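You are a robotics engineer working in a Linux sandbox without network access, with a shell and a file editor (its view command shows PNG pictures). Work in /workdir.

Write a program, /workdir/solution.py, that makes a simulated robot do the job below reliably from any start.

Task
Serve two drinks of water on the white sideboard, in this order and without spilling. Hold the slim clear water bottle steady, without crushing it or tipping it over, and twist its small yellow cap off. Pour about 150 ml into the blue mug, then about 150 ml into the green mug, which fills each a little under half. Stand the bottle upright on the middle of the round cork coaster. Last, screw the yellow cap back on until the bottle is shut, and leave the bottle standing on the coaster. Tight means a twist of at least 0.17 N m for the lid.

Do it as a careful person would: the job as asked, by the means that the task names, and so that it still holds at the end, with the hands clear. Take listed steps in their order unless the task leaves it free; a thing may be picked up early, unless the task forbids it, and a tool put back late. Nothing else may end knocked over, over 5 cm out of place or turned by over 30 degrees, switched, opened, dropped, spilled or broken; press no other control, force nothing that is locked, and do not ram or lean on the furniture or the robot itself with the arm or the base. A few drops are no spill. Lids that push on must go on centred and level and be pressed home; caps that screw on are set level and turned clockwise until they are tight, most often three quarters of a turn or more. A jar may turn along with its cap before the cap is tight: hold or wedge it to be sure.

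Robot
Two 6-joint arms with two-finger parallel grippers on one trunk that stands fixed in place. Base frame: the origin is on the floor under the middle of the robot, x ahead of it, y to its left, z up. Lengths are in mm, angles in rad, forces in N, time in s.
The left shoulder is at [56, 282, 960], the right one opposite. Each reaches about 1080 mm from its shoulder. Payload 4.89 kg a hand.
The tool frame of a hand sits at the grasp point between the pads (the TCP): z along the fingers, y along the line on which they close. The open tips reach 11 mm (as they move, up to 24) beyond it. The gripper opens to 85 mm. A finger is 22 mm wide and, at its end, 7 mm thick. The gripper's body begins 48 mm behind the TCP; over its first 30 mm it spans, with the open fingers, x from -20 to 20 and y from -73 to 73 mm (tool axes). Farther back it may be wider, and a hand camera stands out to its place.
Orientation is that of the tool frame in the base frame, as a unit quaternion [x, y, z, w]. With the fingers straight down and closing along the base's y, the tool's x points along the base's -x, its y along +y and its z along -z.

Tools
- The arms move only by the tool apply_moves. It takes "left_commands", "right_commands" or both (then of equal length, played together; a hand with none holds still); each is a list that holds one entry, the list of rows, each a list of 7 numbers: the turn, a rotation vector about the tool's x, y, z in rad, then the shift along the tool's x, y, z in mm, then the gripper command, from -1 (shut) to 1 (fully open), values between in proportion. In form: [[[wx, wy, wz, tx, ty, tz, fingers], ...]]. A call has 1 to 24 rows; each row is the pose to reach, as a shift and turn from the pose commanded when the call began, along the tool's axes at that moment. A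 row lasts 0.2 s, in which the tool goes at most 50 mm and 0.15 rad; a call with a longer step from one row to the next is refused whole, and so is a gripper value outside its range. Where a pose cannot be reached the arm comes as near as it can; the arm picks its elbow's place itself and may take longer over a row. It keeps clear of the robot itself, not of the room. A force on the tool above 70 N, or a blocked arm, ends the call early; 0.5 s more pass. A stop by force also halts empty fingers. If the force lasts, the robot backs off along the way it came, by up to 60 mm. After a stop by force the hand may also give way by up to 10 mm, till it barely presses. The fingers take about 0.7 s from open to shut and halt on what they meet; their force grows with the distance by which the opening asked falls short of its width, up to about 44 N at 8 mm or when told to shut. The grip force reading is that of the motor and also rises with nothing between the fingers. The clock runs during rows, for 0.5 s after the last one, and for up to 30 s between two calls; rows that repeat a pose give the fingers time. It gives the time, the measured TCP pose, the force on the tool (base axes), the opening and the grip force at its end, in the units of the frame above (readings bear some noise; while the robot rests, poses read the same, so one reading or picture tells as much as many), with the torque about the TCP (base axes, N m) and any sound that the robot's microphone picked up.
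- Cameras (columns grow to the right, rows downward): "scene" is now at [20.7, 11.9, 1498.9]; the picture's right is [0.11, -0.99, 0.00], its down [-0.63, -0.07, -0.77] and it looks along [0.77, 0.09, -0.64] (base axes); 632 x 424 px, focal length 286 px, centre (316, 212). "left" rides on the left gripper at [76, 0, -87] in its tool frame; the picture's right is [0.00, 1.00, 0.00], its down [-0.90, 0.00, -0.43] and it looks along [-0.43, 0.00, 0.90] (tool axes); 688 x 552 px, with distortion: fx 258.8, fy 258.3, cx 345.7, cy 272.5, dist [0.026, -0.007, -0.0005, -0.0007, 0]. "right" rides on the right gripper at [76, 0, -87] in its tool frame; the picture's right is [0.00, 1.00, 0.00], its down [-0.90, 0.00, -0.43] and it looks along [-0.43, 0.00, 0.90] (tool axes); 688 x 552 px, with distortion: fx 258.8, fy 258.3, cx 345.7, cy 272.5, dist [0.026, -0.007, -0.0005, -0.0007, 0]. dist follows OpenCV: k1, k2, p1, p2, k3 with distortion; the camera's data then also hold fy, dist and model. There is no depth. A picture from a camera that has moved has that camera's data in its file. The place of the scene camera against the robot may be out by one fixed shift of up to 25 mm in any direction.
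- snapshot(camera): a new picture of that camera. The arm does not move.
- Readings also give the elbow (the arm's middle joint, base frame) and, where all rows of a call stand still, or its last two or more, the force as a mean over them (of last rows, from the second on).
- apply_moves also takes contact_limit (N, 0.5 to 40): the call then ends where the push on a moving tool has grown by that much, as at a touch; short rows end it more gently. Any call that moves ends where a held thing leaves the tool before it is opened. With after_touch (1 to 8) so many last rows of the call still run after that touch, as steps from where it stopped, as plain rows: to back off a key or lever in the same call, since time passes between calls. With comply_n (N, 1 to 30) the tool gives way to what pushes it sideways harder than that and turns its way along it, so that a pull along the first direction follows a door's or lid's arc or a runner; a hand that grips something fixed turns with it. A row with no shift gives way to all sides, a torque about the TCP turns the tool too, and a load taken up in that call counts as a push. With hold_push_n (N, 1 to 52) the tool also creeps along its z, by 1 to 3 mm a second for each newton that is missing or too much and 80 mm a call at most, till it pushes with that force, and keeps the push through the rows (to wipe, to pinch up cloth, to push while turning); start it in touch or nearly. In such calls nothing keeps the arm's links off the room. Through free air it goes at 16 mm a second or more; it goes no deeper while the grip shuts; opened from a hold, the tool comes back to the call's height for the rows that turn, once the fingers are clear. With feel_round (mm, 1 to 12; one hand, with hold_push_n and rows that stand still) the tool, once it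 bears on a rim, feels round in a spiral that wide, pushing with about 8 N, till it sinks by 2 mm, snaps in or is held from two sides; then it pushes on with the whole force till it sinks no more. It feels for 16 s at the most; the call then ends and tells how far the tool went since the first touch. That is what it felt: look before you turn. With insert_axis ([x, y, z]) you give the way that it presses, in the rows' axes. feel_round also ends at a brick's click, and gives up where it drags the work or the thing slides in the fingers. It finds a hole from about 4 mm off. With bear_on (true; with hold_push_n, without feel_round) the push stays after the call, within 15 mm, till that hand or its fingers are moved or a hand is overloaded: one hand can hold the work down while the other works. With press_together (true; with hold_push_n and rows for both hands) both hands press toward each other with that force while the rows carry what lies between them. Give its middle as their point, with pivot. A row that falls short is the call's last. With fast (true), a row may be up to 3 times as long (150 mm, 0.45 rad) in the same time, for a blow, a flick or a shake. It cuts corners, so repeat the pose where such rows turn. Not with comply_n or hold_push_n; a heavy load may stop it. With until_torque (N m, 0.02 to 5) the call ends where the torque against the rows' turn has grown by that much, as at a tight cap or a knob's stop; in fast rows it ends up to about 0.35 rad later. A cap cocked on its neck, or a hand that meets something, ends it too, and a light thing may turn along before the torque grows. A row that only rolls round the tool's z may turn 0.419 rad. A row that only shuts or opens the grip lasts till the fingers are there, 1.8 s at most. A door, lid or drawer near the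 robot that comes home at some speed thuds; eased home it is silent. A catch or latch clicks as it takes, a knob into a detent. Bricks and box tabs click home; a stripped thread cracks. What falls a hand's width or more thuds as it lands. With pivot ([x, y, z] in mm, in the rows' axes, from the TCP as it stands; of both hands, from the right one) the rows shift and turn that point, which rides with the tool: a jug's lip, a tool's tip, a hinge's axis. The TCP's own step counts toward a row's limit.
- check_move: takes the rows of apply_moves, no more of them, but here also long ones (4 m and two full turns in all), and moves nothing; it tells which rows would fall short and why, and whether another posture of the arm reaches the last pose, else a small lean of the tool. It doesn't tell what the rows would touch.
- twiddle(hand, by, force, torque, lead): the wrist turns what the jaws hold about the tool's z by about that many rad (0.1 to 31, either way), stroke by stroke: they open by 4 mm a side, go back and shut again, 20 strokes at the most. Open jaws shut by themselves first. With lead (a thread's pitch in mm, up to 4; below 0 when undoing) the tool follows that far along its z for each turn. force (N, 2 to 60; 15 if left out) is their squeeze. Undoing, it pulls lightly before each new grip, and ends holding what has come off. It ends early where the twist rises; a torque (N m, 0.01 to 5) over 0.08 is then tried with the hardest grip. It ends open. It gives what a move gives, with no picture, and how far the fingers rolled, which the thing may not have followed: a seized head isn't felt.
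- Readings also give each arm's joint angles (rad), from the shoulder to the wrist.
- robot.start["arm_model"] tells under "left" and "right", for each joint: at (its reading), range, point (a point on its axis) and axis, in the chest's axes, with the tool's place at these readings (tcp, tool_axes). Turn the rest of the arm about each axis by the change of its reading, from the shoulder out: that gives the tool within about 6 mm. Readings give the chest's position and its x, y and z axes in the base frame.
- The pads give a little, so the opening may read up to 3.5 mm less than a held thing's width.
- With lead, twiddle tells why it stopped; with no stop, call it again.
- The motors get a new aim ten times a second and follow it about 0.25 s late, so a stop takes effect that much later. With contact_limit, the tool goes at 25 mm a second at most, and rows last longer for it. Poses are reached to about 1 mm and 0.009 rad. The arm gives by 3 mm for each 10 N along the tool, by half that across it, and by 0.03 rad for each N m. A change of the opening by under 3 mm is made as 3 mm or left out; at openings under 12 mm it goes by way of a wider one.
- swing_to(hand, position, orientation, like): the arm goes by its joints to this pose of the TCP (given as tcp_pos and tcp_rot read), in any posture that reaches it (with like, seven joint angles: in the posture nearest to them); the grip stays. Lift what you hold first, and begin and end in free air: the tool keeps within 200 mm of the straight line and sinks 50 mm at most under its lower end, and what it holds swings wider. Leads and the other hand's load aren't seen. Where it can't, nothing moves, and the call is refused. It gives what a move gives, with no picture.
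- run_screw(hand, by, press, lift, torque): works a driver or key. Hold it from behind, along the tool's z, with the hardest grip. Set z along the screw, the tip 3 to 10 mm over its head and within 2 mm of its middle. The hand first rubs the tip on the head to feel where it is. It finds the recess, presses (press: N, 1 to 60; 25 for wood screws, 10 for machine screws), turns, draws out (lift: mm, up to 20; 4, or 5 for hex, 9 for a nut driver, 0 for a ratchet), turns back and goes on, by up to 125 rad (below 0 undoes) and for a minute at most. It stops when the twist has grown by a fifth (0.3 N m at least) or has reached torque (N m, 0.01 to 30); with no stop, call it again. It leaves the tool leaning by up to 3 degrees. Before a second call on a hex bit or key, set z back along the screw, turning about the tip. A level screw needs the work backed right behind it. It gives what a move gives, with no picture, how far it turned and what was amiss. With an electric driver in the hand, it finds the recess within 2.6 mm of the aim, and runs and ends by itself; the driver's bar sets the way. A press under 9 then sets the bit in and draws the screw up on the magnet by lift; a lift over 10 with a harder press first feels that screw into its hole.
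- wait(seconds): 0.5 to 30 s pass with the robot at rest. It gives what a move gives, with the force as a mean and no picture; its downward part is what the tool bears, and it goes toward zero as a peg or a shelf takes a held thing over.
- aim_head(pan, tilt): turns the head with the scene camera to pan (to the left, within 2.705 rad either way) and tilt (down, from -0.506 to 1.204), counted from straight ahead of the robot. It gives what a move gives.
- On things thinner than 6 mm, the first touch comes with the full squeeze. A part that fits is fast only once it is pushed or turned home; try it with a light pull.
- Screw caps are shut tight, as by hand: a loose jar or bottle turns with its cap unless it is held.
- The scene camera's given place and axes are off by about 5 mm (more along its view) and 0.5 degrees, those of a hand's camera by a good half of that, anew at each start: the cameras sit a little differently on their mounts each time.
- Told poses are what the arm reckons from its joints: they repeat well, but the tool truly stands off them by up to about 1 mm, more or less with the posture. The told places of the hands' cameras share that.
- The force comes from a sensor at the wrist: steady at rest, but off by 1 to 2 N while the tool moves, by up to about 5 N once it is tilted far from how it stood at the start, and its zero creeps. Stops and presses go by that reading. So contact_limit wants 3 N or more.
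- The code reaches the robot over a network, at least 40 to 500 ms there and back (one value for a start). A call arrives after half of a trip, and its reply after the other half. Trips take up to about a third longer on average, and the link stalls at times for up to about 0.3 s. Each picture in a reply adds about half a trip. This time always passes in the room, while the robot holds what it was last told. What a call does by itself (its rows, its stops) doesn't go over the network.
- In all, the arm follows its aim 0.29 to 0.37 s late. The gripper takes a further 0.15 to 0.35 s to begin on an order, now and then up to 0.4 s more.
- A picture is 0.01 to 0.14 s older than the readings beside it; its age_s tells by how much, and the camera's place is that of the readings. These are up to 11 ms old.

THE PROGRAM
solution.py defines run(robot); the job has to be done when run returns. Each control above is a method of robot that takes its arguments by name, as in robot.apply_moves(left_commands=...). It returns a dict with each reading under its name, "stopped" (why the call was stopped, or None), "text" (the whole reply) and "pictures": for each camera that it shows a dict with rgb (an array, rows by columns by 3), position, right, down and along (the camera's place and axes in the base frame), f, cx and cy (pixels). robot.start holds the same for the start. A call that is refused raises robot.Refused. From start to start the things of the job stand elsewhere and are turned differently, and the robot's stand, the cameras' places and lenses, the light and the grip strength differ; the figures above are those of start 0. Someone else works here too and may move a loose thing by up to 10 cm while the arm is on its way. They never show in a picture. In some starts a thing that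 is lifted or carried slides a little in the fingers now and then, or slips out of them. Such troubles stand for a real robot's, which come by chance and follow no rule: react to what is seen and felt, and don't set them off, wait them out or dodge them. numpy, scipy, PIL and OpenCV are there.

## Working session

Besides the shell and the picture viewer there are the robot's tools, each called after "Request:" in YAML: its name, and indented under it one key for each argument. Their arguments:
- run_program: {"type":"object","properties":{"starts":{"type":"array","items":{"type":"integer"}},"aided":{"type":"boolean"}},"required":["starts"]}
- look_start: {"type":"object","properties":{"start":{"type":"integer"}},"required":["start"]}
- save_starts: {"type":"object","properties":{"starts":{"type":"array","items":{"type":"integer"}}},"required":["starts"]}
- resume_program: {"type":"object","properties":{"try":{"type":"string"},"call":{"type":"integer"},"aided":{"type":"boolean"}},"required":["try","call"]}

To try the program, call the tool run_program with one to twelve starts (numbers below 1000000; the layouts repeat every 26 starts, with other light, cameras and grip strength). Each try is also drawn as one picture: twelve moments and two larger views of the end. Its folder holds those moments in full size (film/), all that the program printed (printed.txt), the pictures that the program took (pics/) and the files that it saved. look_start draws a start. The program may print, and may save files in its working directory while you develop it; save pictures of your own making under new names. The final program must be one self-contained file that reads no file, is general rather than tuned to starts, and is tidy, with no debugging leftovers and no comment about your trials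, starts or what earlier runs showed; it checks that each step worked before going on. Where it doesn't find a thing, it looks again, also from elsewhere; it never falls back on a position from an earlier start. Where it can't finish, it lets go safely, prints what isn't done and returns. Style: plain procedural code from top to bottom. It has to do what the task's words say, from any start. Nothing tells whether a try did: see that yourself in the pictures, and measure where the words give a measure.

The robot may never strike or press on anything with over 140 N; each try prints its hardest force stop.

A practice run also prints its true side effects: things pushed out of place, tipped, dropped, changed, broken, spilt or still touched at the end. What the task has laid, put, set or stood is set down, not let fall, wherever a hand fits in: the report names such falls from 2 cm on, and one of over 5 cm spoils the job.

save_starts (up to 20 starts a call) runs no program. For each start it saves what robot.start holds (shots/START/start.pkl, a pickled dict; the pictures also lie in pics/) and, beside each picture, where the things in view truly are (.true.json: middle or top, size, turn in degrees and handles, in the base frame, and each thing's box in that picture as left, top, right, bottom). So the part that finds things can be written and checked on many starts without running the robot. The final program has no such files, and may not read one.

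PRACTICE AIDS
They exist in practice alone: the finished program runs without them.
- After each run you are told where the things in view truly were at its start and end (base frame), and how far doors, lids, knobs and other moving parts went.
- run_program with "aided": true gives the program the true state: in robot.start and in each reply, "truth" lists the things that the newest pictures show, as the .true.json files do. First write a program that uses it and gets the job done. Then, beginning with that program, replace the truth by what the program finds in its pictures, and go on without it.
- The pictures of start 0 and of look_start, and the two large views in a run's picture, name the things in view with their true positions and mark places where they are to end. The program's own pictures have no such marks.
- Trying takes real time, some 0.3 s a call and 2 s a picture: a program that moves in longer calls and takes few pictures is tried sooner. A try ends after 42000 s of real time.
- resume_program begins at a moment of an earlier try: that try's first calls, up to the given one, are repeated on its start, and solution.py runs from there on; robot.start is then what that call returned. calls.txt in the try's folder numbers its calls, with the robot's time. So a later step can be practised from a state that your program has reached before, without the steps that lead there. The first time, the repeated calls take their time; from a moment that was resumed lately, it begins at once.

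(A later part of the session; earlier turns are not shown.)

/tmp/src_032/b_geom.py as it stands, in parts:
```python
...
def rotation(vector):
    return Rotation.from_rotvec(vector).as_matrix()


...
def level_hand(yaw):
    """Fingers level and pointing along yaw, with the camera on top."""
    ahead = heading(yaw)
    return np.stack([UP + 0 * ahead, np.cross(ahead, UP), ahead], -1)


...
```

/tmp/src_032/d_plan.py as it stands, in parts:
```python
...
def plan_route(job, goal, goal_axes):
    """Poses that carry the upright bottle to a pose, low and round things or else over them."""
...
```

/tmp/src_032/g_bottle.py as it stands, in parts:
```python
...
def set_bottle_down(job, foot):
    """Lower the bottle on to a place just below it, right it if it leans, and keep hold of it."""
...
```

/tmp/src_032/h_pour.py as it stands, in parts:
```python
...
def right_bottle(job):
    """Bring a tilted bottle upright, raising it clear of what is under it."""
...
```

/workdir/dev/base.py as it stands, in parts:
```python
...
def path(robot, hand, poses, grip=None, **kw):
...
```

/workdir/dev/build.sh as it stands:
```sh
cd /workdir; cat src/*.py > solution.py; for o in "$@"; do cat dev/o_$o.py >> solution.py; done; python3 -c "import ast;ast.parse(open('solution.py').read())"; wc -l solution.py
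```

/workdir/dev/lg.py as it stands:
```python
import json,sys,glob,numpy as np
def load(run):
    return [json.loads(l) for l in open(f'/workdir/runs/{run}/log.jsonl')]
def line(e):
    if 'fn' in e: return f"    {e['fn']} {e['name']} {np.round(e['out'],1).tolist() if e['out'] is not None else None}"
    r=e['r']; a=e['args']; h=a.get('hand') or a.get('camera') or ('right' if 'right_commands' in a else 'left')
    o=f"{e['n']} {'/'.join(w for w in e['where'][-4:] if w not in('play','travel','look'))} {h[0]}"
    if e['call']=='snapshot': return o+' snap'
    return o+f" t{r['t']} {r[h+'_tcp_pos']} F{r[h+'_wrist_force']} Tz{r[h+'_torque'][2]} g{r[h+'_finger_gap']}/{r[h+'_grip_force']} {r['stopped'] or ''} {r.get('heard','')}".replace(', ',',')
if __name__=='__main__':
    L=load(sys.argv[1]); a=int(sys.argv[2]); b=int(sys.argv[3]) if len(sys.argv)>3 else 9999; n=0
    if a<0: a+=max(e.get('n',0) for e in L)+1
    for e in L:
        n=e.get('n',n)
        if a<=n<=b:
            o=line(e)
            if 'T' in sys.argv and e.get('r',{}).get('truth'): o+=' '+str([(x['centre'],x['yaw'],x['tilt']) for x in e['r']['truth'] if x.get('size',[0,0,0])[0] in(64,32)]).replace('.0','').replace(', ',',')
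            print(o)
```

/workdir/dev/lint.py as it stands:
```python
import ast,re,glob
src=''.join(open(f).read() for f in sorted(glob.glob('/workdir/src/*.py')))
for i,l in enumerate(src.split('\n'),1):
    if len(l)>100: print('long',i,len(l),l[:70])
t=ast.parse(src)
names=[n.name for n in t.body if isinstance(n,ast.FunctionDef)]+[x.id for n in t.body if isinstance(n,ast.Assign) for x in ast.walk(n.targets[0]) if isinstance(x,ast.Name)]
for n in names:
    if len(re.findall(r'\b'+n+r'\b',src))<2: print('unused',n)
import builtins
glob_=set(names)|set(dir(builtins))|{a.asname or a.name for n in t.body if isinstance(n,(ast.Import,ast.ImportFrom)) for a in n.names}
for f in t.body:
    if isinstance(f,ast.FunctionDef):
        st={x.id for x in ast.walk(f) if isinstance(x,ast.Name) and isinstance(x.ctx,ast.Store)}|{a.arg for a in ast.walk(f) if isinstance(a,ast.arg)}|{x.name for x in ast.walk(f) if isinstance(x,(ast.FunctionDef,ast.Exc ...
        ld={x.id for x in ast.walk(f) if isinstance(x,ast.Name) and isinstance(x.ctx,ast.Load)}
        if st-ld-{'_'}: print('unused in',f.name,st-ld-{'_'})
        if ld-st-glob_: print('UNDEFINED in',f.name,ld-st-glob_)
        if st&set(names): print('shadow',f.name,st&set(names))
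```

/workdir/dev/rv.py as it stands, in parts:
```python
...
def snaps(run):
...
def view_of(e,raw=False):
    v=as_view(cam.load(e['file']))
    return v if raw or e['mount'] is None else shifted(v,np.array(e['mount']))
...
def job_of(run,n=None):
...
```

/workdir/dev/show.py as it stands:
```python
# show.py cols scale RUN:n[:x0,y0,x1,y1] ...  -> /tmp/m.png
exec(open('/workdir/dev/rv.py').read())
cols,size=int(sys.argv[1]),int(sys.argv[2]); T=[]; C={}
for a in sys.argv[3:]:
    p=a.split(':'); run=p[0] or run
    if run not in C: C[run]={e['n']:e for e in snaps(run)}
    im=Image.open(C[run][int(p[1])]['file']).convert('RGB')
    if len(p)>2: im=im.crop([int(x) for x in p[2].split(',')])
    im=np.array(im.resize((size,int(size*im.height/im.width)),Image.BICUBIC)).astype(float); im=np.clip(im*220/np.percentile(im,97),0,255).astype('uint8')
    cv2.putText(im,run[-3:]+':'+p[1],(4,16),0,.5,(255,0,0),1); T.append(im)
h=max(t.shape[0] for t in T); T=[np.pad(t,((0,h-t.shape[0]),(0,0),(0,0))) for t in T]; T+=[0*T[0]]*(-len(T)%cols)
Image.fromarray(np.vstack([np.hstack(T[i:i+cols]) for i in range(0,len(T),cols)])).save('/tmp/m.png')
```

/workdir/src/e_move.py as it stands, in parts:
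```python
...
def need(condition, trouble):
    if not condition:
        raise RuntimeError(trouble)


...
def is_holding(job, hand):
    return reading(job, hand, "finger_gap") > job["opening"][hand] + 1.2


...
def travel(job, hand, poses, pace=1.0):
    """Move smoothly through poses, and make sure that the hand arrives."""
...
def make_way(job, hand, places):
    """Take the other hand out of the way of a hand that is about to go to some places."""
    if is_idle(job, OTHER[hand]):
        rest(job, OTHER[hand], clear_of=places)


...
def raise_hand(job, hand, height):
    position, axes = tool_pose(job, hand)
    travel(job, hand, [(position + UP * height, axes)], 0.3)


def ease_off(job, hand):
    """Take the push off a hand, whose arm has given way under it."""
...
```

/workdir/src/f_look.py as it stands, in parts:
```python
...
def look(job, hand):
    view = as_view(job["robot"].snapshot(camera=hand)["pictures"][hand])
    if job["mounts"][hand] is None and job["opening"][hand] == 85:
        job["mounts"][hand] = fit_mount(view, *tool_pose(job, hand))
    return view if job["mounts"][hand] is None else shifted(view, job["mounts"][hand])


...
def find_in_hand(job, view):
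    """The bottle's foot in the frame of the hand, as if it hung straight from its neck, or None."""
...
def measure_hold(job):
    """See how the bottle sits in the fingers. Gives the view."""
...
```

```bash
cd /workdir; cat > /tmp/e.py <<'E'
import sys; sys.path.insert(0,'dev'); from sub import sub,rep
rep('g','def carry(job','def carry_over','''def has_sunk(job):
    """Whether the bottle is seen to have slid far down in the fingers since the last look."""
    before = job["hold"][0]
    measure_hold(job)
    return job["hold"][0] < before - 10


def carry(job, goal, axes):
    """Carry the upright bottle to a pose, and see that it comes up and along with the hand."""
    hand, route = job["holder"], plan_route(job, goal, axes)
    make_way(job, hand, [position for position, _ in route])
    if not job["lifted"]:
        job["lifted"] = True
        travel(job, hand, route[:3], 0.4)
        if has_sunk(job):
            set_bottle_down(job, job["places"][job["bottle"]])
            raise RuntimeError("the bottle slid down as it was lifted")
        route = route[3:]
    travel(job, hand, route[:-3], 0.6)
    need(not has_sunk(job), "the bottle slid down on the way")
    travel(job, hand, route[-3:], 0.6)


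''')
sub('j','''    if job["lifted"] and is_holding(job, job["holder"]):
        right_bottle(job)
''','''    if job["lifted"]:
        ease_off(job, job["holder"])
        raise_hand(job, job["holder"], 10)
    if job["lifted"] and is_holding(job, job["holder"]):
        right_bottle(job)
        measure_hold(job)
''')
sub('d','''    best = (np.minimum(room, 30) - 8 * abs(turns)).argmax()''','''    best = (np.minimum(room, 30) + 2 * np.minimum(room, 5) - 8 * abs(turns)).argmax()''')
sub('g','need(room > 1, "there is no room for the hand beside the bottle")','need(room > -4, "there is no room for the hand beside the bottle")')
E
python3 /tmp/e.py; cat dev/resume.py; cat dev/o_dry.py; python3 - <<'E'
import numpy as np
print(np.pad(np.full(36, 100.), 3, mode="linear_ramp", end_values=[0,10])[1:-1].round())
E
```

```text
# usage: resume.py RUN N 'code' [overlays]: builds solution.py that takes the job as it was at call N+1 of RUN and runs code
import sys,os,subprocess; sys.path.insert(0,'/workdir/dev')
from lg import load
run,n,code=sys.argv[1],int(sys.argv[2]),sys.argv[3]
L=[e for e in load(run) if 'job' in e]; j=([e for e in L if e['n']==n+1] or L[-1:])[0]['job']
open('/workdir/dev/o_res.py','w').write(f'''

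def run(robot):
    job = new_job(robot)
    job.update({j!r})
    for k in ("corner", "board axes", "hold"):
        if k in job: job[k] = np.array(job[k])
    for k in ("places", "handles", "mounts"):
        job[k] = {{a: None if b is None else np.array(b) for a, b in job[k].items()}}
    robot.n = {n}
'''+''.join('    '+l+'\n' for l in code.split('\\n')))
subprocess.run(['sh','/workdir/dev/build.sh',*(sys.argv[4:] or ['dry']),'res','log'])


def tip_out(job, name, plan, amount):
    tilt_bottle(job, name, plan, AIM_TILT, AIM_TILT + 0.15)
    job["water"] -= amount
    job["served"][name] += amount
    tilt_bottle(job, name, plan, AIM_TILT + 0.15, AIM_TILT)
def gauge_mug(*a): pass
[ 33.  67. 100. 100. 100. 100. 100. 100. 100. 100. 100. 100. 100. 100.
 100. 100. 100. 100. 100. 100. 100. 100. 100. 100. 100. 100. 100. 100.
 100. 100. 100. 100. 100. 100. 100. 100. 100. 100.  70.  40.]
```

```bash
cd /workdir; python3 dev/resume.py 032_start243 99 'attempt(job, free_bottle_hand)\nwork_through(job, STEPS[3:4])'; python3 -c "import ast;ast.parse(open('solution.py').read())"
```

```text
1790 solution.py
```

Request:
resume_program:
  try: "032_start243"
  call: 99

```text
start 243: the program ran to its end; ended at 280 s after 60 calls; force stops 0; side effects: water is still touched; picture: runs/033_start243/film.png
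truly, at the start (base frame, mm): still water bottle middle [730.0, 211.0, 928.0], turned 161.0 degrees; mug middle [962.0, -18.0, 869.0], turned 5.0 degrees; mug middle [807.0, -90.0, 869.0], turned 9.0 degrees; coaster middle [656.0, -409.0, 824.0], turned -156.0 degrees; lid middle [730.0, 211.0, 1031.0], turned 161.0 degrees
truly, at the end (base frame, mm): still water bottle middle [739.0, -170.0, 939.0], turned 131.0 degrees; mug middle [962.0, -18.0, 869.0], turned 5.0 degrees; mug middle [807.0, -90.0, 869.0], turned 9.0 degrees; coaster middle [656.0, -409.0, 824.0], turned -156.0 degrees; lid middle [819.0, -231.0, 828.0], turned 73.0 degrees; spray bottle middle [962.0, -151.0, 956.0], turned -96.0 degrees; lid middle [959.0, -262.0, 929.0], turned -91.0 degrees; tea tin middle [959.0, -262.0, 878.0], turned -91.0 degrees; spray bottle trigger middle [966.0, -114.0, 1047.0], turned to -0.0 degrees (shut 0.0, open 20.0); teapot middle [895.0, -476.0, 881.0], turned -96.0 degrees; teapot lid middle [895.0, -479.0, 950.0], turned -96.0 degrees; sugar bowl lid middle [740.0, -550.0, 858.0], turned -6.0 degrees; sugar bowl middle [740.0, -550.0, 854.0], turned -6.0 degrees; water jug middle [709.0, -707.0, 926.0], turned -96.0 degrees
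truly, parts that move: spray bottle trigger turns from 0 (shut) to 20 (open) degrees: -0 at the start, -0 to -0 on the way, -0 at the end; top sideboard drawer slides from 0 (shut) to 338 (open) mm: 0 at the start, 0 to 0 on the way, 0 at the end
at 104 ['free_bottle_hand', 'measure_hold'] Trouble: the bottle has slipped in the fingers
at 107 ['aim_at_mug', 'hold_firmly', 'measure_hold'] Trouble: the bottle has slipped in the fingers
at 110 ['free_bottle_hand', 'measure_hold'] Trouble: the bottle has slipped in the fingers
at 113 ['aim_at_mug', 'hold_firmly', 'measure_hold'] Trouble: the bottle has slipped in the fingers
at 116 ['free_bottle_hand', 'measure_hold'] Trouble: the bottle has slipped in the fingers
at 119 ['aim_at_mug', 'hold_firmly', 'measure_hold'] Trouble: the bottle has slipped in the fingers
at 122 ['free_bottle_hand', 'measure_hold'] Trouble: the bottle has slipped in the fingers
The green mug holds about 150 ml.
```

```bash
cd /workdir; dev/l 033_start243 100 145 | grep -v "mug'\|coaster\|None" ; python3 dev/show.py 3 560 033_start243:104 :122 :125 | head
```

```text
100 free_bottle_hand/ease_off l t207.9 [834.2,-13.8,958.2] F[-2.6,-0.8,12.8] Tz0.3 g62.7/27.8  
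101 free_bottle_hand/ease_off l t208.9 [833.4,-13.1,958.2] F[-2.6,-0.1,5.2] Tz0.28 g60.1/16.0  
102 free_bottle_hand/ease_off l t210.0 [833.6,-12.8,958.3] F[-2.4,-0.5,1.7] Tz0.28 g60.1/16.2  
103 free_bottle_hand/raise_hand l t211.5 [833.5,-12.0,965.4] F[-3.0,-0.7,-4.4] Tz0.26 g59.1/13.3  
104 free_bottle_hand/measure_hold l snap
105 pour/aim_at_mug/look_again l snap
106 pour/aim_at_mug/look_again r snap
107 aim_at_mug/hold_firmly/measure_hold l snap
108 work_through/free_bottle_hand/ease_off l t214.5 [833.6,-12.0,965.6] F[-3.0,-1.2,-4.5] Tz0.31 g59.1/12.7  
109 free_bottle_hand/raise_hand l t216.0 [833.8,-12.0,976.9] F[-3.5,-0.8,-4.4] Tz0.29 g59.1/12.8  
110 work_through/free_bottle_hand/measure_hold l snap
111 pour/aim_at_mug/look_again l snap
112 pour/aim_at_mug/look_again r snap
113 aim_at_mug/hold_firmly/measure_hold l snap
114 work_through/free_bottle_hand/ease_off l t219.1 [833.6,-11.9,976.1] F[-3.4,-0.7,-4.2] Tz0.29 g59.1/12.4  
115 free_bottle_hand/raise_hand l t220.5 [833.9,-11.9,985.9] F[-2.8,-1.3,-4.1] Tz0.33 g59.1/12.8  
116 work_through/free_bottle_hand/measure_hold l snap
117 pour/aim_at_mug/look_again l snap
118 pour/aim_at_mug/look_again r snap
119 aim_at_mug/hold_firmly/measure_hold l snap
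120 work_through/free_bottle_hand/ease_off l t223.4 [833.9,-11.9,986.2] F[-3.5,-1.1,-3.9] Tz0.34 g59.1/12.6  
121 free_bottle_hand/raise_hand l t224.9 [833.9,-12.0,996.0] F[-2.9,-0.5,-4.2] Tz0.23 g59.1/12.5  
122 work_through/free_bottle_hand/measure_hold l snap
123 pour/aim_at_mug/look_again l snap
124 pour/aim_at_mug/look_again r snap
125 aim_at_mug/hold_firmly/measure_hold l snap
    find ['open bottle'] [19.9, -20.7, -143.2]
```

View /tmp/m.png

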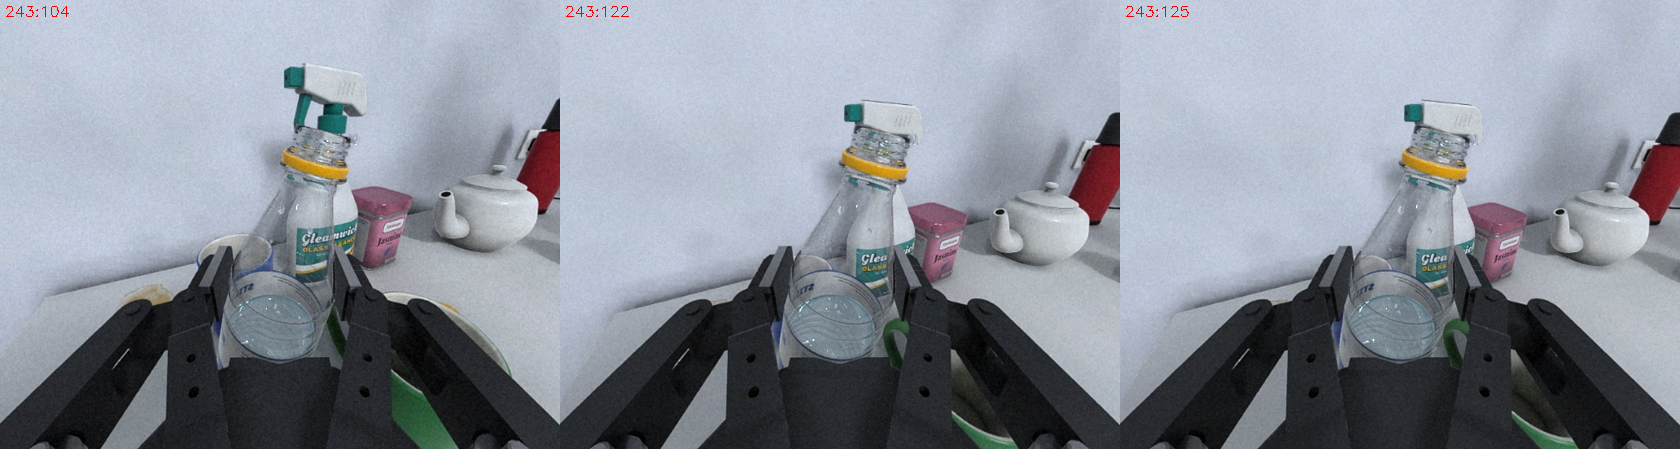

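```bash
cd /workdir; dev/l 033_start243 125 160 | grep -v "mug'\|coaster\|None"
```

```text
125 aim_at_mug/hold_firmly/measure_hold l snap
    find ['open bottle'] [19.9, -20.7, -143.2]
    free_spot [] [831.6, 8.8, 821.7]
126 carry_over/carry l t229.7 [838.9,36.2,992.5] F[-1.7,-2.3,-3.3] Tz0.35 g59.7/13.5 STOP 9  held thing left the tool
127 carry_over/carry l t230.8 [839.0,36.3,992.4] F[-1.9,-2.6,-3.4] Tz0.39 g60.1/15.0  
128 carry/has_sunk/measure_hold l snap
    find ['open bottle'] [-1.6, -9.9, -147.0]
129 carry_over/carry l t232.6 [840.1,36.4,984.3] F[-1.8,-1.5,-3.0] Tz0.33 g60.1/14.7  
130 stand_nearby/set_bottle_down/measure_hold l snap
    find ['open bottle'] [-2.1, -10.6, -146.8]
131 set_bottle_down/settle l t234.8 [804.3,-0.3,975.0] F[-1.6,-1.3,-2.7] Tz0.27 g60.1/15.5  
132 set_bottle_down/settle l t236.3 [805.4,-0.5,974.1] F[-1.6,-1.8,-3.0] Tz0.3 g60.1/15.2  
133 stand_nearby/set_bottle_down/lower_to_touch l t239.2 [805.3,-0.5,970.6] F[-1.8,-1.3,-2.3] Tz0.3 g60.1/15.1 STOP 11  force 
134 hold_firmly/grip_afresh/set_fingers l t241.1 [805.4,-0.5,970.6] F[-1.4,-1.3,-2.7] Tz0.32 g71.0/0.2  
135 hold_firmly/grip_afresh/set_fingers l t243.0 [805.5,-0.5,970.7] F[-1.3,-1.7,-2.3] Tz0.34 g85.1/0.3  
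136 hold_firmly/grip_afresh/centre_on_bottle l snap
    find ['open bottle'] [820.1, -3.5, 821.3]
137 grip_afresh/centre_on_bottle l t245.4 [820.0,-3.7,933.1] F[-1.9,-1.2,-3.0] Tz0.29 g85.1/0.1  
138 hold_firmly/grip_afresh/centre_on_bottle l snap
    find ['open bottle'] [826.1, -3.5, 821.6]
139 grip_afresh/centre_on_bottle l t247.2 [825.9,-3.4,932.8] F[-1.9,-1.6,-3.3] Tz0.32 g85.1/0.1  
140 grip_afresh/grip_bottle/set_fingers l t249.2 [825.9,-3.5,932.9] F[-1.8,-1.6,-3.3] Tz0.32 g66.3/0.1  
141 aim_at_mug/hold_firmly/grip_afresh/grip_bottle l t250.6 [825.9,-3.5,932.9] F[-1.8,-1.3,-3.2] Tz0.3 g66.3/0.1  
142 grip_afresh/grip_bottle/set_fingers l t252.4 [826.0,-3.3,933.0] F[-1.5,-0.9,-2.9] Tz0.31 g58.7/6.0  
143 aim_at_mug/hold_firmly/grip_afresh/grip_bottle l t253.8 [826.0,-3.3,933.0] F[-1.4,-0.7,-2.2] Tz0.28 g58.7/6.3  
144 grip_afresh/grip_bottle/set_fingers l t255.4 [825.9,-3.2,933.0] F[-2.1,-1.1,-3.0] Tz0.32 g56.8/14.9  
145 aim_at_mug/hold_firmly/grip_afresh/grip_bottle l t256.8 [825.9,-3.2,933.0] F[-2.3,-0.9,-3.0] Tz0.33 g56.8/14.8  
146 grip_afresh/grip_bottle/measure_hold l snap
    find ['open bottle'] [-0.3, -0.8, -111.3]
147 rest/hop r t259.7 [580.0,-497.2,1241.7] F[0.1,-0.7,0.4] Tz0.06 g85.1/0.1  
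148 aim_at_mug/carry l t261.4 [825.8,-3.1,961.2] F[-2.0,-1.8,-6.3] Tz0.34 g56.4/14.3  
149 carry/has_sunk/measure_hold l snap
    find ['open bottle'] [-3.7, -0.3, -117.4]
150 aim_at_mug/carry l t265.6 [738.2,-167.5,961.0] F[-3.0,-1.0,-4.3] Tz0.34 g56.4/14.4  
151 carry/has_sunk/measure_hold l snap
    find ['open bottle'] [-3.7, -0.4, -117.5]
152 aim_at_mug/carry l t267.4 [738.3,-167.3,944.5] F[-3.0,-1.1,-3.9] Tz0.36 g56.4/14.3  
153 pour/aim_at_mug/look_again l snap
154 pour/aim_at_mug/look_again r snap
155 pour/aim_at_mug l t271.5 [736.3,-168.6,961.8] F[-2.7,-1.2,-4.5] Tz0.34 g56.4/14.6  
156 pour/aim_at_mug/measure_hold l snap
    find ['open bottle'] [-3.3, -0.3, -117.7]
157 tip_out/tilt_bottle l t274.2 [737.2,-174.5,922.1] F[-2.8,-1.1,-3.5] Tz0.35 g56.4/15.0  
158 tip_out/tilt_bottle l t276.1 [739.9,-168.0,969.9] F[-2.6,-1.4,-4.4] Tz0.35 g56.4/15.3  
159 pour/tilt_bottle l t279.4 [739.8,-170.4,948.8] F[-2.8,-1.0,-4.4] Tz0.34 g56.4/14.5  
```

```bash
cd /workdir; cat > /tmp/e.py <<'E'
import sys; sys.path.insert(0,'dev'); from sub import sub,rep
sub('f','''np.arange(-40, 20, 1.5))
    for swing in (0.0, -0.33, 0.33):
        hand_axes = level_hand(0.0) @ rotation([0.0, swing, 0.0])''','''np.arange(-46, 20, 1.5))
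    for sway, swing in itertools.product((0.0, -0.33, 0.33), repeat=2):
        hand_axes = level_hand(0.0) @ rotation([0.0, swing, sway])''')
E
python3 /tmp/e.py; cat > /tmp/d.py <<'E'
exec(open('/workdir/dev/rv.py').read())
for run in ('032_start243','033_start243'):
  for e in snaps(run):
    if 'measure_hold' in e['where'] and 97<e['n']<132:
        job=job_of(run,e['n']); job['now']=e['now'] or job['now']; t=time.time(); print(e['n'],find_in_hand(job,view_of(e)),'%.1f s'%(time.time()-t))
E
python3 /tmp/d.py | head -30
```

```text
98 [-111.6    0.2    0.2] 0.1 s
101 [-128.8   16.7    2.8] 0.5 s
104 [-128.8   16.7    2.9] 0.5 s
106 [-130.    20.1   15.8] 0.1 s
104 [-140.5   16.2    6.8] 0.5 s
107 [-140.5   16.1    6.9] 0.5 s
110 [-141.1   16.3    6.4] 0.5 s
113 [-141.3   16.4    6.3] 0.5 s
116 [-140.5   16.2    7. ] 0.5 s
119 [-140.4   16.2    6.7] 0.5 s
122 [-140.5   16.     6.9] 0.5 s
125 [-143.2   20.7   19.9] 0.1 s
128 [-152.8   14.2   13.1] 0.1 s
130 [-147.1   10.8   -1.5] 0.1 s
```

```bash
cd /workdir; sh dev/build.sh log; python3 dev/lint.py | head; python3 dev/tp.py 2>&1 | tail -28 | cut -c1-200
```

```text
1770 solution.py
unused in hold_firmly {'foot'}
unused in free_bottle_hand {'foot'}
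0 grip r103 rc-8 spot[694.  38.] r29[h28 r36 t0] FAIL KeyError('bottle')
1 grip r36 rc-113 spot[653.  51.] r31[h75 r26 t0] FAIL KeyError('bottle')
2 grip r72 rc-246 spot[ 791. -142.] r30[h75 r28 t1] FAIL KeyError('bottle')
3 grip r93 rc-177 spot[675.  73.] r28[h28 r87 t0] FAIL KeyError('bottle')
4 grip r74 rc-125 spot[721.  15.] r25[h28 r58 t0] FAIL KeyError('bottle')
5 grip r110 rc-217 spot[ 793. -144.] r30[h125 r18 t2] FAIL KeyError('bottle')
6 grip r70 rc-253 spot[727.  -1.] r29[h28 r72 t0] FAIL KeyError('bottle')
7 grip r102 rc-280 spot[711.  21.] r31[h75 r23 t1] FAIL KeyError('bottle')
8 grip r21 rc-163 spot[ 807. -195.] r27[h75 r25 t1] FAIL KeyError('bottle')
9 grip r139 rc-92 spot[698.  40.] r29[h28 r89 t0] FAIL KeyError('bottle')
10 grip r43 rc-311 spot[ 792. -141.] r29[h75 r27 t1] FAIL KeyError('bottle')
11 grip r115 rc-213 spot[673.  64.] r32[h28 r43 t0] FAIL KeyError('bottle')
12 grip r32 rc-138 spot[724.  -9.] r27[h28 r27 t0] FAIL KeyError('bottle')
13 grip r15 rc-297 spot[747. -59.] r31[h125 r30 t1] FAIL KeyError('bottle')
14 grip r11 rc-166 spot[718.   5.] r26[h75 r29 t1] FAIL KeyError('bottle')
15 grip r156 rc-297 spot[745. -99.] r28[h125 r29 t1] FAIL KeyError('bottle')
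16 grip r99 rc-157 spot[ 818. -265.] r40[h125 r24 t1] FAIL KeyError('bottle')
17 grip r63 rc-230 spot[690.  40.] r28[h28 r23 t0] FAIL KeyError('bottle')
18 grip r73 rc12 spot[658.  91.] r32[h28 r50 t0] FAIL KeyError('bottle')
19 grip r113 rc-24 spot[704.  28.] r32[h28 r48 t0] FAIL KeyError('bottle')
20 grip r100 rc-120 spot[ 739. -124.] r30[h28 r15 t0] FAIL KeyError('bottle')
21 grip r49 rc-363 spot[ 768. -100.] r32[h28 r21 t0] FAIL KeyError('bottle')
22 grip r32 rc-256 spot[ 767. -311.] r51[h75 r29 t0] FAIL KeyError('bottle')
23 grip r126 rc-137 spot[691.  47.] r29[h28 r26 t0] FAIL KeyError('bottle')
24 grip r54 rc-45 spot[ 701. -102.] r27[h125 r29 t0] FAIL KeyError('bottle')
25 grip r116 rc-261 spot[ 785. -144.] r25[h75 r21 t0] FAIL KeyError('bottle')
```

Request:
run_program:
  starts: [254,255,266,267,269,272,273,277,279,283,284,285]

```text
start 254: the program ran to its end; ended at 463 s after 251 calls; force stops 0; side effects: none; picture: runs/034_start254/film.png
truly, at the start (base frame, mm): still water bottle middle [838.0, 118.0, 932.0], turned -57.0 degrees; mug middle [1028.0, 167.0, 873.0], turned -28.0 degrees; mug middle [757.0, -208.0, 873.0], turned 59.0 degrees; coaster middle [730.0, -19.0, 828.0], turned -177.0 degrees; lid middle [838.0, 118.0, 1035.0], turned -57.0 degrees
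truly, at the end (base frame, mm): still water bottle middle [732.0, -18.0, 938.0], turned -79.0 degrees; mug middle [1028.0, 167.0, 873.0], turned -28.0 degrees; mug middle [757.0, -208.0, 873.0], turned 59.0 degrees; coaster middle [730.0, -19.0, 828.0], turned -177.0 degrees; lid middle [732.0, -18.0, 1042.0], turned -38.0 degrees
truly, parts that move: spray bottle trigger turns from 0 (shut) to 20 (open) degrees: -0 at the start, -0 to -0 on the way, -0 at the end; top sideboard drawer slides from 0 (shut) to 338 (open) mm: 0 at the start, 0 to 0 on the way, 0 at the end
at 33 ['hold_for_opening', 'stand_nearby', 'carry_over'] Trouble: the bottle slid down as it was lifted
at 100 ['search_from_above', 'hop', 'travel'] Trouble: the right hand fell short
The blue mug holds about 158 ml.
The green mug holds about 145 ml.

start 255: the program ran to its end; ended at 424 s after 187 calls; force stops 0; side effects: none; picture: runs/034_start255/film.png
truly, at the start (base frame, mm): still water bottle middle [1013.0, 306.0, 934.0], turned 10.0 degrees; mug middle [877.0, 117.0, 875.0], turned 110.0 degrees; mug middle [873.0, -98.0, 875.0], turned 68.0 degrees; coaster middle [718.0, 12.0, 830.0], turned 92.0 degrees
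truly, at the end (base frame, mm): still water bottle middle [720.0, 10.0, 940.0], turned -17.0 degrees; mug middle [877.0, 117.0, 875.0], turned 110.0 degrees; mug middle [873.0, -98.0, 875.0], turned 68.0 degrees; coaster middle [718.0, 11.0, 830.0], turned 91.0 degrees; lid middle [720.0, 10.0, 1043.0], turned 29.0 degrees
truly, parts that move: spray bottle trigger turns from 0 (shut) to 20 (open) degrees: -0 at the start, -0 to -0 on the way, -0 at the end; top sideboard drawer slides from 0 (shut) to 338 (open) mm: 0 at the start, 0 to 0 on the way, 0 at the end
The blue mug holds about 152 ml.
The green mug holds about 147 ml.

start 266: the program ran to its end; ended at 348 s after 186 calls; force stops 0; side effects: none; picture: runs/034_start266/film.png
truly, at the start (base frame, mm): still water bottle middle [966.0, 192.0, 920.0], turned 92.0 degrees; mug middle [1045.0, 42.0, 861.0], turned -31.0 degrees; mug middle [768.0, -333.0, 861.0], turned -11.0 degrees; coaster middle [891.0, -117.0, 817.0], turned 82.0 degrees
truly, at the end (base frame, mm): still water bottle middle [891.0, -115.0, 926.0], turned 72.0 degrees; mug middle [1045.0, 42.0, 861.0], turned -31.0 degrees; mug middle [768.0, -333.0, 861.0], turned -11.0 degrees; coaster middle [891.0, -117.0, 817.0], turned 82.0 degrees
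truly, parts that move: spray bottle trigger turns from 0 (shut) to 20 (open) degrees: -0 at the start, -0 to -0 on the way, -0 at the end; top sideboard drawer slides from 0 (shut) to 338 (open) mm: 0 at the start, 0 to 0 on the way, 0 at the end; kettle lid turns from 0 (shut) to 82 (open) degrees: -0 at the start, -0 to -0 on the way, -0 at the end
The blue mug holds about 153 ml.
The green mug holds about 150 ml.

start 267: the program ran to its end; ended at 338 s after 172 calls; force stops 0; side effects: none; picture: runs/034_start267/film.png
truly, at the start (base frame, mm): still water bottle middle [867.0, 362.0, 929.0], turned -63.0 degrees; mug middle [993.0, 221.0, 870.0], turned 72.0 degrees; mug middle [753.0, 162.0, 870.0], turned 21.0 degrees; coaster middle [816.0, -171.0, 825.0], turned 42.0 degrees
truly, at the end (base frame, mm): still water bottle middle [814.0, -169.0, 935.0], turned -83.0 degrees; mug middle [993.0, 221.0, 870.0], turned 72.0 degrees; mug middle [753.0, 162.0, 870.0], turned 21.0 degrees; coaster middle [816.0, -171.0, 825.0], turned 42.0 degrees
truly, parts that move: spray bottle trigger turns from 0 (shut) to 20 (open) degrees: -0 at the start, -0 to -0 on the way, -0 at the end; top sideboard drawer slides from 0 (shut) to 338 (open) mm: 0 at the start, 0 to 0 on the way, 0 at the end
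The blue mug holds about 150 ml.
The green mug holds about 145 ml.

start 269: the program ran to its end; ended at 323 s after 164 calls; force stops 0; side effects: none; picture: runs/034_start269/film.png
truly, at the start (base frame, mm): still water bottle middle [731.0, 211.0, 917.0], turned 161.0 degrees; mug middle [962.0, -19.0, 858.0], turned 5.0 degrees; mug middle [807.0, -91.0, 858.0], turned 9.0 degrees; coaster middle [656.0, -410.0, 814.0], turned -156.0 degrees; lid middle [731.0, 211.0, 1021.0], turned 161.0 degrees
truly, at the end (base frame, mm): still water bottle middle [657.0, -408.0, 923.0], turned 121.0 degrees; mug middle [962.0, -19.0, 858.0], turned 5.0 degrees; mug middle [807.0, -91.0, 858.0], turned 9.0 degrees; coaster middle [656.0, -410.0, 814.0], turned -157.0 degrees; water jug middle [708.0, -707.0, 916.0], turned -96.0 degrees; flask cup middle [899.0, -798.0, 1043.0], turned -96.0 degrees; lid middle [657.0, -408.0, 1027.0], turned 153.0 degrees; vacuum flask middle [899.0, -798.0, 937.0], turned -96.0 degrees
truly, parts that move: spray bottle trigger turns from 0 (shut) to 20 (open) degrees: -0 at the start, -0 to -0 on the way, -0 at the end; top sideboard drawer slides from 0 (shut) to 338 (open) mm: 0 at the start, 0 to 0 on the way, 0 at the end; kettle lid turns from 0 (shut) to 82 (open) degrees: -0 at the start, -0 to -0 on the way, -0 at the end
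The blue mug holds about 156 ml.
The green mug holds about 145 ml.

start 272: the program ran to its end; ended at 514 s after 260 calls; force stops 0; side effects: none; picture: runs/034_start272/film.png
truly, at the start (base frame, mm): still water bottle middle [930.0, 1.0, 934.0], turned 83.0 degrees; mug middle [798.0, -79.0, 875.0], turned 177.0 degrees; mug middle [766.0, -243.0, 875.0], turned 33.0 degrees; coaster middle [643.0, -565.0, 831.0], turned 141.0 degrees; lid middle [898.0, -414.0, 935.0], turned -91.0 degrees; teapot lid middle [833.0, -631.0, 957.0], turned -96.0 degrees
truly, at the end (base frame, mm): still water bottle middle [641.0, -567.0, 940.0], turned 4.0 degrees; mug middle [798.0, -79.0, 875.0], turned 177.0 degrees; mug middle [766.0, -243.0, 875.0], turned 33.0 degrees; coaster middle [643.0, -565.0, 831.0], turned 137.0 degrees; lid middle [641.0, -567.0, 1044.0], turned -116.0 degrees; spray bottle trigger middle [917.0, -149.0, 1053.0], turned to -0.0 degrees (shut 0.0, open 20.0)
truly, parts that move: spray bottle trigger turns from 0 (shut) to 20 (open) degrees: -0 at the start, -0 to -0 on the way, -0 at the end; top sideboard drawer slides from 0 (shut) to 338 (open) mm: 0 at the start, 0 to 0 on the way, 0 at the end
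The blue mug holds about 148 ml.
The green mug holds about 157 ml.

start 273: the program ran to its end; ended at 649 s after 324 calls; force stops 0; side effects: none; picture: runs/034_start273/film.png
truly, at the start (base frame, mm): still water bottle middle [876.0, 370.0, 921.0], turned 105.0 degrees; mug middle [711.0, 351.0, 862.0], turned -12.0 degrees; mug middle [828.0, 28.0, 862.0], turned -157.0 degrees; coaster middle [772.0, -280.0, 818.0], turned 157.0 degrees; lid middle [876.0, 370.0, 1025.0], turned 105.0 degrees
truly, at the end (base frame, mm): still water bottle middle [775.0, -281.0, 927.0], turned 69.0 degrees; mug middle [711.0, 351.0, 862.0], turned -12.0 degrees; mug middle [828.0, 28.0, 862.0], turned -157.0 degrees; coaster middle [773.0, -280.0, 818.0], turned 156.0 degrees; lid middle [775.0, -281.0, 1031.0], turned 40.0 degrees
truly, parts that move: spray bottle trigger turns from 0 (shut) to 20 (open) degrees: -0 at the start, -0 to -0 on the way, -0 at the end; top sideboard drawer slides from 0 (shut) to 338 (open) mm: 0 at the start, 0 to 0 on the way, 0 at the end; left sideboard door turns from 0 (shut) to 108 (open) degrees: 0 at the start, 0 to 0 on the way, 0 at the end
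The blue mug holds about 151 ml.
The green mug holds about 157 ml.
at 238 ['close_bottle', 'set_cap_on'] Trouble: the cap has slid in the fingers

start 277: the program ran to its end; ended at 498 s after 276 calls; force stops 0; side effects: none; picture: runs/034_start277/film.png
truly, at the start (base frame, mm): still water bottle middle [685.0, 441.0, 917.0], turned -127.0 degrees; mug middle [803.0, 301.0, 858.0], turned -168.0 degrees; mug middle [790.0, 140.0, 858.0], turned -131.0 degrees; coaster middle [868.0, -11.0, 813.0], turned 13.0 degrees; lid middle [685.0, 441.0, 1020.0], turned -127.0 degrees
truly, at the end (base frame, mm): still water bottle middle [870.0, -11.0, 923.0], turned -155.0 degrees; mug middle [803.0, 301.0, 858.0], turned -168.0 degrees; mug middle [790.0, 140.0, 858.0], turned -131.0 degrees; coaster middle [868.0, -11.0, 813.0], turned 13.0 degrees; spray bottle trigger middle [962.0, 173.0, 1036.0], turned to -0.0 degrees (shut 0.0, open 20.0); water jug middle [844.0, -476.0, 915.0], turned -84.0 degrees
truly, parts that move: spray bottle trigger turns from 0 (shut) to 20 (open) degrees: -0 at the start, -0 to -0 on the way, -0 at the end; top sideboard drawer slides from 0 (shut) to 338 (open) mm: 0 at the start, 0 to 0 on the way, 0 at the end
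at 35 ['hold_for_opening', 'stand_nearby', 'carry_over'] Trouble: the bottle slid down as it was lifted
at 63 ['hold_for_opening', 'stand_nearby', 'carry_over'] Trouble: the bottle slid down as it was lifted
The blue mug holds about 159 ml.
The green mug holds about 147 ml.

start 279: the program ran to its end; ended at 344 s after 173 calls; force stops 0; side effects: none; picture: runs/034_start279/film.png
truly, at the start (base frame, mm): still water bottle middle [720.0, 110.0, 929.0], turned 64.0 degrees; mug middle [875.0, 56.0, 870.0], turned -123.0 degrees; mug middle [856.0, -193.0, 870.0], turned 88.0 degrees; coaster middle [721.0, -91.0, 825.0], turned 102.0 degrees; lid middle [720.0, 110.0, 1032.0], turned 64.0 degrees
truly, at the end (base frame, mm): still water bottle middle [719.0, -89.0, 935.0], turned 54.0 degrees; mug middle [875.0, 56.0, 870.0], turned -123.0 degrees; mug middle [856.0, -193.0, 870.0], turned 88.0 degrees; coaster middle [721.0, -91.0, 825.0], turned 102.0 degrees; lid middle [719.0, -89.0, 1038.0], turned 92.0 degrees; teapot lid middle [896.0, -487.0, 951.0], turned -97.0 degrees; sugar bowl lid middle [741.0, -556.0, 859.0], turned -7.0 degrees; sugar bowl middle [741.0, -556.0, 855.0], turned -7.0 degrees
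truly, parts that move: spray bottle trigger turns from 0 (shut) to 20 (open) degrees: -0 at the start, -0 to -0 on the way, -0 at the end; top sideboard drawer slides from 0 (shut) to 338 (open) mm: 0 at the start, 0 to 0 on the way, 0 at the end; kettle lid turns from 0 (shut) to 82 (open) degrees: -0 at the start, -0 to -0 on the way, -0 at the end
The blue mug holds about 148 ml.
The green mug holds about 151 ml.

start 283: the program ran to its end; ended at 383 s after 207 calls; force stops 0; side effects: none; picture: runs/034_start283/film.png
truly, at the start (base frame, mm): still water bottle middle [733.0, 276.0, 929.0], turned 165.0 degrees; mug middle [809.0, 70.0, 870.0], turned 34.0 degrees; mug middle [808.0, -81.0, 870.0], turned 80.0 degrees; coaster middle [837.0, -390.0, 826.0], turned -143.0 degrees; lid middle [733.0, 276.0, 1033.0], turned 165.0 degrees
truly, at the end (base frame, mm): still water bottle middle [838.0, -390.0, 935.0], turned 94.0 degrees; mug middle [809.0, 70.0, 870.0], turned 34.0 degrees; mug middle [808.0, -81.0, 870.0], turned 80.0 degrees; coaster middle [838.0, -390.0, 826.0], turned -144.0 degrees; lid middle [838.0, -390.0, 1039.0], turned 132.0 degrees
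truly, parts that move: spray bottle trigger turns from 0 (shut) to 20 (open) degrees: -0 at the start, -0 to -0 on the way, -0 at the end; top sideboard drawer slides from 0 (shut) to 338 (open) mm: 0 at the start, 0 to 0 on the way, 0 at the end
The blue mug holds about 150 ml.
The green mug holds about 155 ml.

start 284: the program ran to its end; ended at 566 s after 291 calls; force stops 0; side effects: none; picture: runs/034_start284/film.png
truly, at the start (base frame, mm): still water bottle middle [672.0, 195.0, 920.0], turned 62.0 degrees; mug middle [807.0, -45.0, 861.0], turned -81.0 degrees; mug middle [697.0, 38.0, 861.0], turned 99.0 degrees; coaster middle [710.0, -270.0, 817.0], turned -91.0 degrees; lid middle [672.0, 195.0, 1024.0], turned 62.0 degrees
truly, at the end (base frame, mm): still water bottle middle [710.0, -275.0, 926.0], turned -75.0 degrees; mug middle [815.0, -136.0, 861.0], turned -81.0 degrees; mug middle [697.0, 38.0, 861.0], turned 99.0 degrees; coaster middle [711.0, -271.0, 817.0], turned -95.0 degrees; lid middle [710.0, -275.0, 1030.0], turned -50.0 degrees; water jug middle [882.0, -596.0, 919.0], turned -85.0 degrees
truly, parts that move: spray bottle trigger turns from 0 (shut) to 20 (open) degrees: -0 at the start, -0 to -0 on the way, -0 at the end; top sideboard drawer slides from 0 (shut) to 338 (open) mm: 0 at the start, 0 to 0 on the way, 0 at the end
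The blue mug holds about 147 ml.
The green mug holds about 151 ml.
at 145 ['close_bottle', 'sight_neck'] Trouble: the top of the bottle is not to be seen
at 153 ['close_bottle', 'sight_neck'] Trouble: the top of the bottle is not to be seen
at 161 ['close_bottle', 'sight_neck'] Trouble: the top of the bottle is not to be seen
at 169 ['close_bottle', 'sight_neck'] Trouble: the top of the bottle is not to be seen
at 177 ['close_bottle', 'sight_neck'] Trouble: the top of the bottle is not to be seen
at 185 ['close_bottle', 'sight_neck'] Trouble: the top of the bottle is not to be seen
at 193 ['close_bottle', 'sight_neck'] Trouble: the top of the bottle is not to be seen

start 285: the program ran to its end; ended at 561 s after 272 calls; force stops 0; side effects: none; picture: runs/034_start285/film.png
truly, at the start (base frame, mm): still water bottle middle [967.0, 196.0, 918.0], turned -160.0 degrees; mug middle [698.0, -29.0, 859.0], turned 8.0 degrees; mug middle [843.0, -323.0, 859.0], turned 72.0 degrees; coaster middle [689.0, -356.0, 815.0], turned 140.0 degrees
truly, at the end (base frame, mm): still water bottle middle [688.0, -356.0, 924.0], turned -143.0 degrees; mug middle [698.0, -29.0, 859.0], turned 8.0 degrees; mug middle [843.0, -323.0, 859.0], turned 72.0 degrees; coaster middle [690.0, -356.0, 815.0], turned 133.0 degrees; water jug middle [711.0, -782.0, 917.0], turned -95.0 degrees; flask cup middle [917.0, -730.0, 1044.0], turned -95.0 degrees; kettle lid middle [753.0, -981.0, 1027.0], turned to -0.0 degrees (shut 0.0, open 82.0); lid middle [688.0, -356.0, 1028.0], turned -64.0 degrees; sugar bowl lid middle [740.0, -624.0, 848.0], turned -5.0 degrees; sugar bowl middle [740.0, -624.0, 844.0], turned -5.0 degrees
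truly, parts that move: spray bottle trigger turns from 0 (shut) to 20 (open) degrees: -0 at the start, -0 to -0 on the way, -0 at the end; top sideboard drawer slides from 0 (shut) to 338 (open) mm: 0 at the start, 0 to 0 on the way, 0 at the end; kettle lid turns from 0 (shut) to 82 (open) degrees: -0 at the start, -0 to -0 on the way, -0 at the end
The blue mug holds about 154 ml.
The green mug holds about 145 ml.
```

```bash
cd /workdir; dev/l 034_start284 128 156 | grep -v "mug'"; dev/l 034_start284 196 206 | grep -v "mug'"
```

```text
128 grip_afresh/grip_bottle/set_fingers l t244.7 [707.8,-274.5,932.4] F[2.2,-1.5,-3.2] Tz-0.06 g66.3/0.0  
129 work_through/stand_on_coaster/grip_afresh/grip_bottle l t245.9 [707.8,-274.5,932.4] F[2.2,-1.7,-2.9] Tz-0.04 g66.3/0.1  
130 grip_afresh/grip_bottle/set_fingers l t247.7 [707.8,-274.4,932.5] F[2.0,-1.4,-2.4] Tz-0.03 g59.1/6.3  
131 work_through/stand_on_coaster/grip_afresh/grip_bottle l t248.9 [707.8,-274.4,932.5] F[1.9,-1.7,-2.6] Tz0.0 g59.1/6.1  
132 grip_afresh/grip_bottle/set_fingers l t250.6 [707.7,-274.4,932.5] F[1.5,-1.6,-3.5] Tz0.0 g56.7/14.0  
133 work_through/stand_on_coaster/grip_afresh/grip_bottle l t251.9 [707.7,-274.4,932.5] F[1.4,-1.7,-3.5] Tz0.02 g56.7/13.7  
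134 grip_afresh/grip_bottle/measure_hold l snap
    find ['open bottle'] [-0.2, 0.4, -112.5]
    plan_twist [] [0.0, 1.5]
135 clear_way_to_cap/release_bottle/set_fingers l t254.0 [708.2,-274.3,932.5] F[1.7,-1.5,-3.3] Tz0.0 g85.2/0.0  
136 clear_way_to_cap/release_bottle l t255.9 [661.1,-223.0,932.0] F[1.5,-1.7,-3.0] Tz0.04 g85.2/0.0  
137 rest/hop l t260.7 [639.6,329.3,1234.7] F[1.4,-4.1,-4.4] Tz0.54 g85.2/0.1  
138 close_bottle/clear_way_to_cap/release_bottle/rest l t264.4 [580.0,270.1,1233.9] F[-0.1,-0.3,-2.3] Tz0.02 g85.2/0.0  
139 work_through/close_bottle/look_again l snap
140 work_through/close_bottle/look_again r snap
    find ['cap'] [693.7, -388.2, 814.3]
    find ['coaster'] [710.1, -268.9, 814.3]
141 views_from_above/hop r t269.4 [712.0,-289.2,1102.4] F[0.0,0.2,0.1] Tz0.01 g50.4/0.1  
142 close_bottle/sight_neck/views_from_above r snap
143 sight_neck/views_from_above r t275.0 [708.7,-259.4,1103.4] F[0.0,-0.1,0.0] Tz-0.02 g50.4/0.0  
144 sight_neck/views_from_above r t276.2 [705.0,-260.4,1102.5] F[0.4,-0.1,0.7] Tz0.0 g50.4/0.1  
145 close_bottle/sight_neck/views_from_above r snap
146 rest/hop r t280.3 [580.2,-270.7,1234.9] F[0.8,-0.7,0.9] Tz0.09 g85.2/0.0  
    plan_twist [] [0.0, 1.5]
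147 work_through/close_bottle/look_again l snap
148 work_through/close_bottle/look_again r snap
    find ['cap'] [693.0, -390.1, 814.3]
    find ['coaster'] [710.5, -270.9, 814.3]
149 views_from_above/hop r t284.8 [712.4,-287.9,1103.0] F[0.5,0.2,0.2] Tz0.02 g50.4/0.1  
150 close_bottle/sight_neck/views_from_above r snap
151 sight_neck/views_from_above r t290.4 [708.3,-260.6,1103.4] F[0.3,0.1,0.2] Tz-0.01 g50.4/0.0  
152 sight_neck/views_from_above r t291.5 [706.2,-259.3,1103.2] F[0.2,-0.2,0.3] Tz0.01 g50.4/0.0  
153 close_bottle/sight_neck/views_from_above r snap
154 rest/hop r t295.5 [578.7,-269.7,1233.6] F[0.3,-0.5,0.9] Tz0.07 g85.2/0.3  
    plan_twist [] [0.0, 1.5]
155 work_through/close_bottle/look_again l snap
156 work_through/close_bottle/look_again r snap
    find ['cap'] [693.1, -390.1, 814.3]
    find ['coaster'] [710.7, -270.9, 814.3]
196 work_through/close_bottle/look_again r snap
    find ['cap'] [693.1, -390.0, 814.3]
    find ['coaster'] [710.6, -270.8, 814.3]
197 views_from_above/hop r t375.8 [712.3,-289.5,1102.8] F[-0.1,0.1,0.1] Tz0.0 g50.4/0.0  
198 close_bottle/sight_neck/views_from_above r snap
199 sight_neck/views_from_above r t381.5 [707.7,-259.7,1102.7] F[-0.2,-0.1,0.0] Tz0.0 g50.4/0.1  
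200 sight_neck/views_from_above r t382.6 [706.0,-259.9,1102.8] F[0.3,0.4,0.1] Tz0.0 g50.4/0.1  
201 close_bottle/sight_neck/views_from_above r snap
202 views_from_above/hop r t387.2 [703.3,-378.5,893.4] F[0.0,0.0,0.4] Tz0.02 g50.4/0.0  
203 pick_cap_up/sight_cap/views_from_above r snap
204 sight_cap/views_from_above r t390.0 [688.9,-375.3,894.3] F[0.0,0.3,0.5] Tz-0.01 g50.4/0.1  
205 pick_cap_up/sight_cap/views_from_above r snap
    find ['cap'] [693.5, -388.3, 812.8]
206 fetch_cap/pick_cap_up r t392.2 [693.4,-388.9,876.9] F[-0.3,0.0,0.4] Tz-0.01 g50.4/0.1  
```

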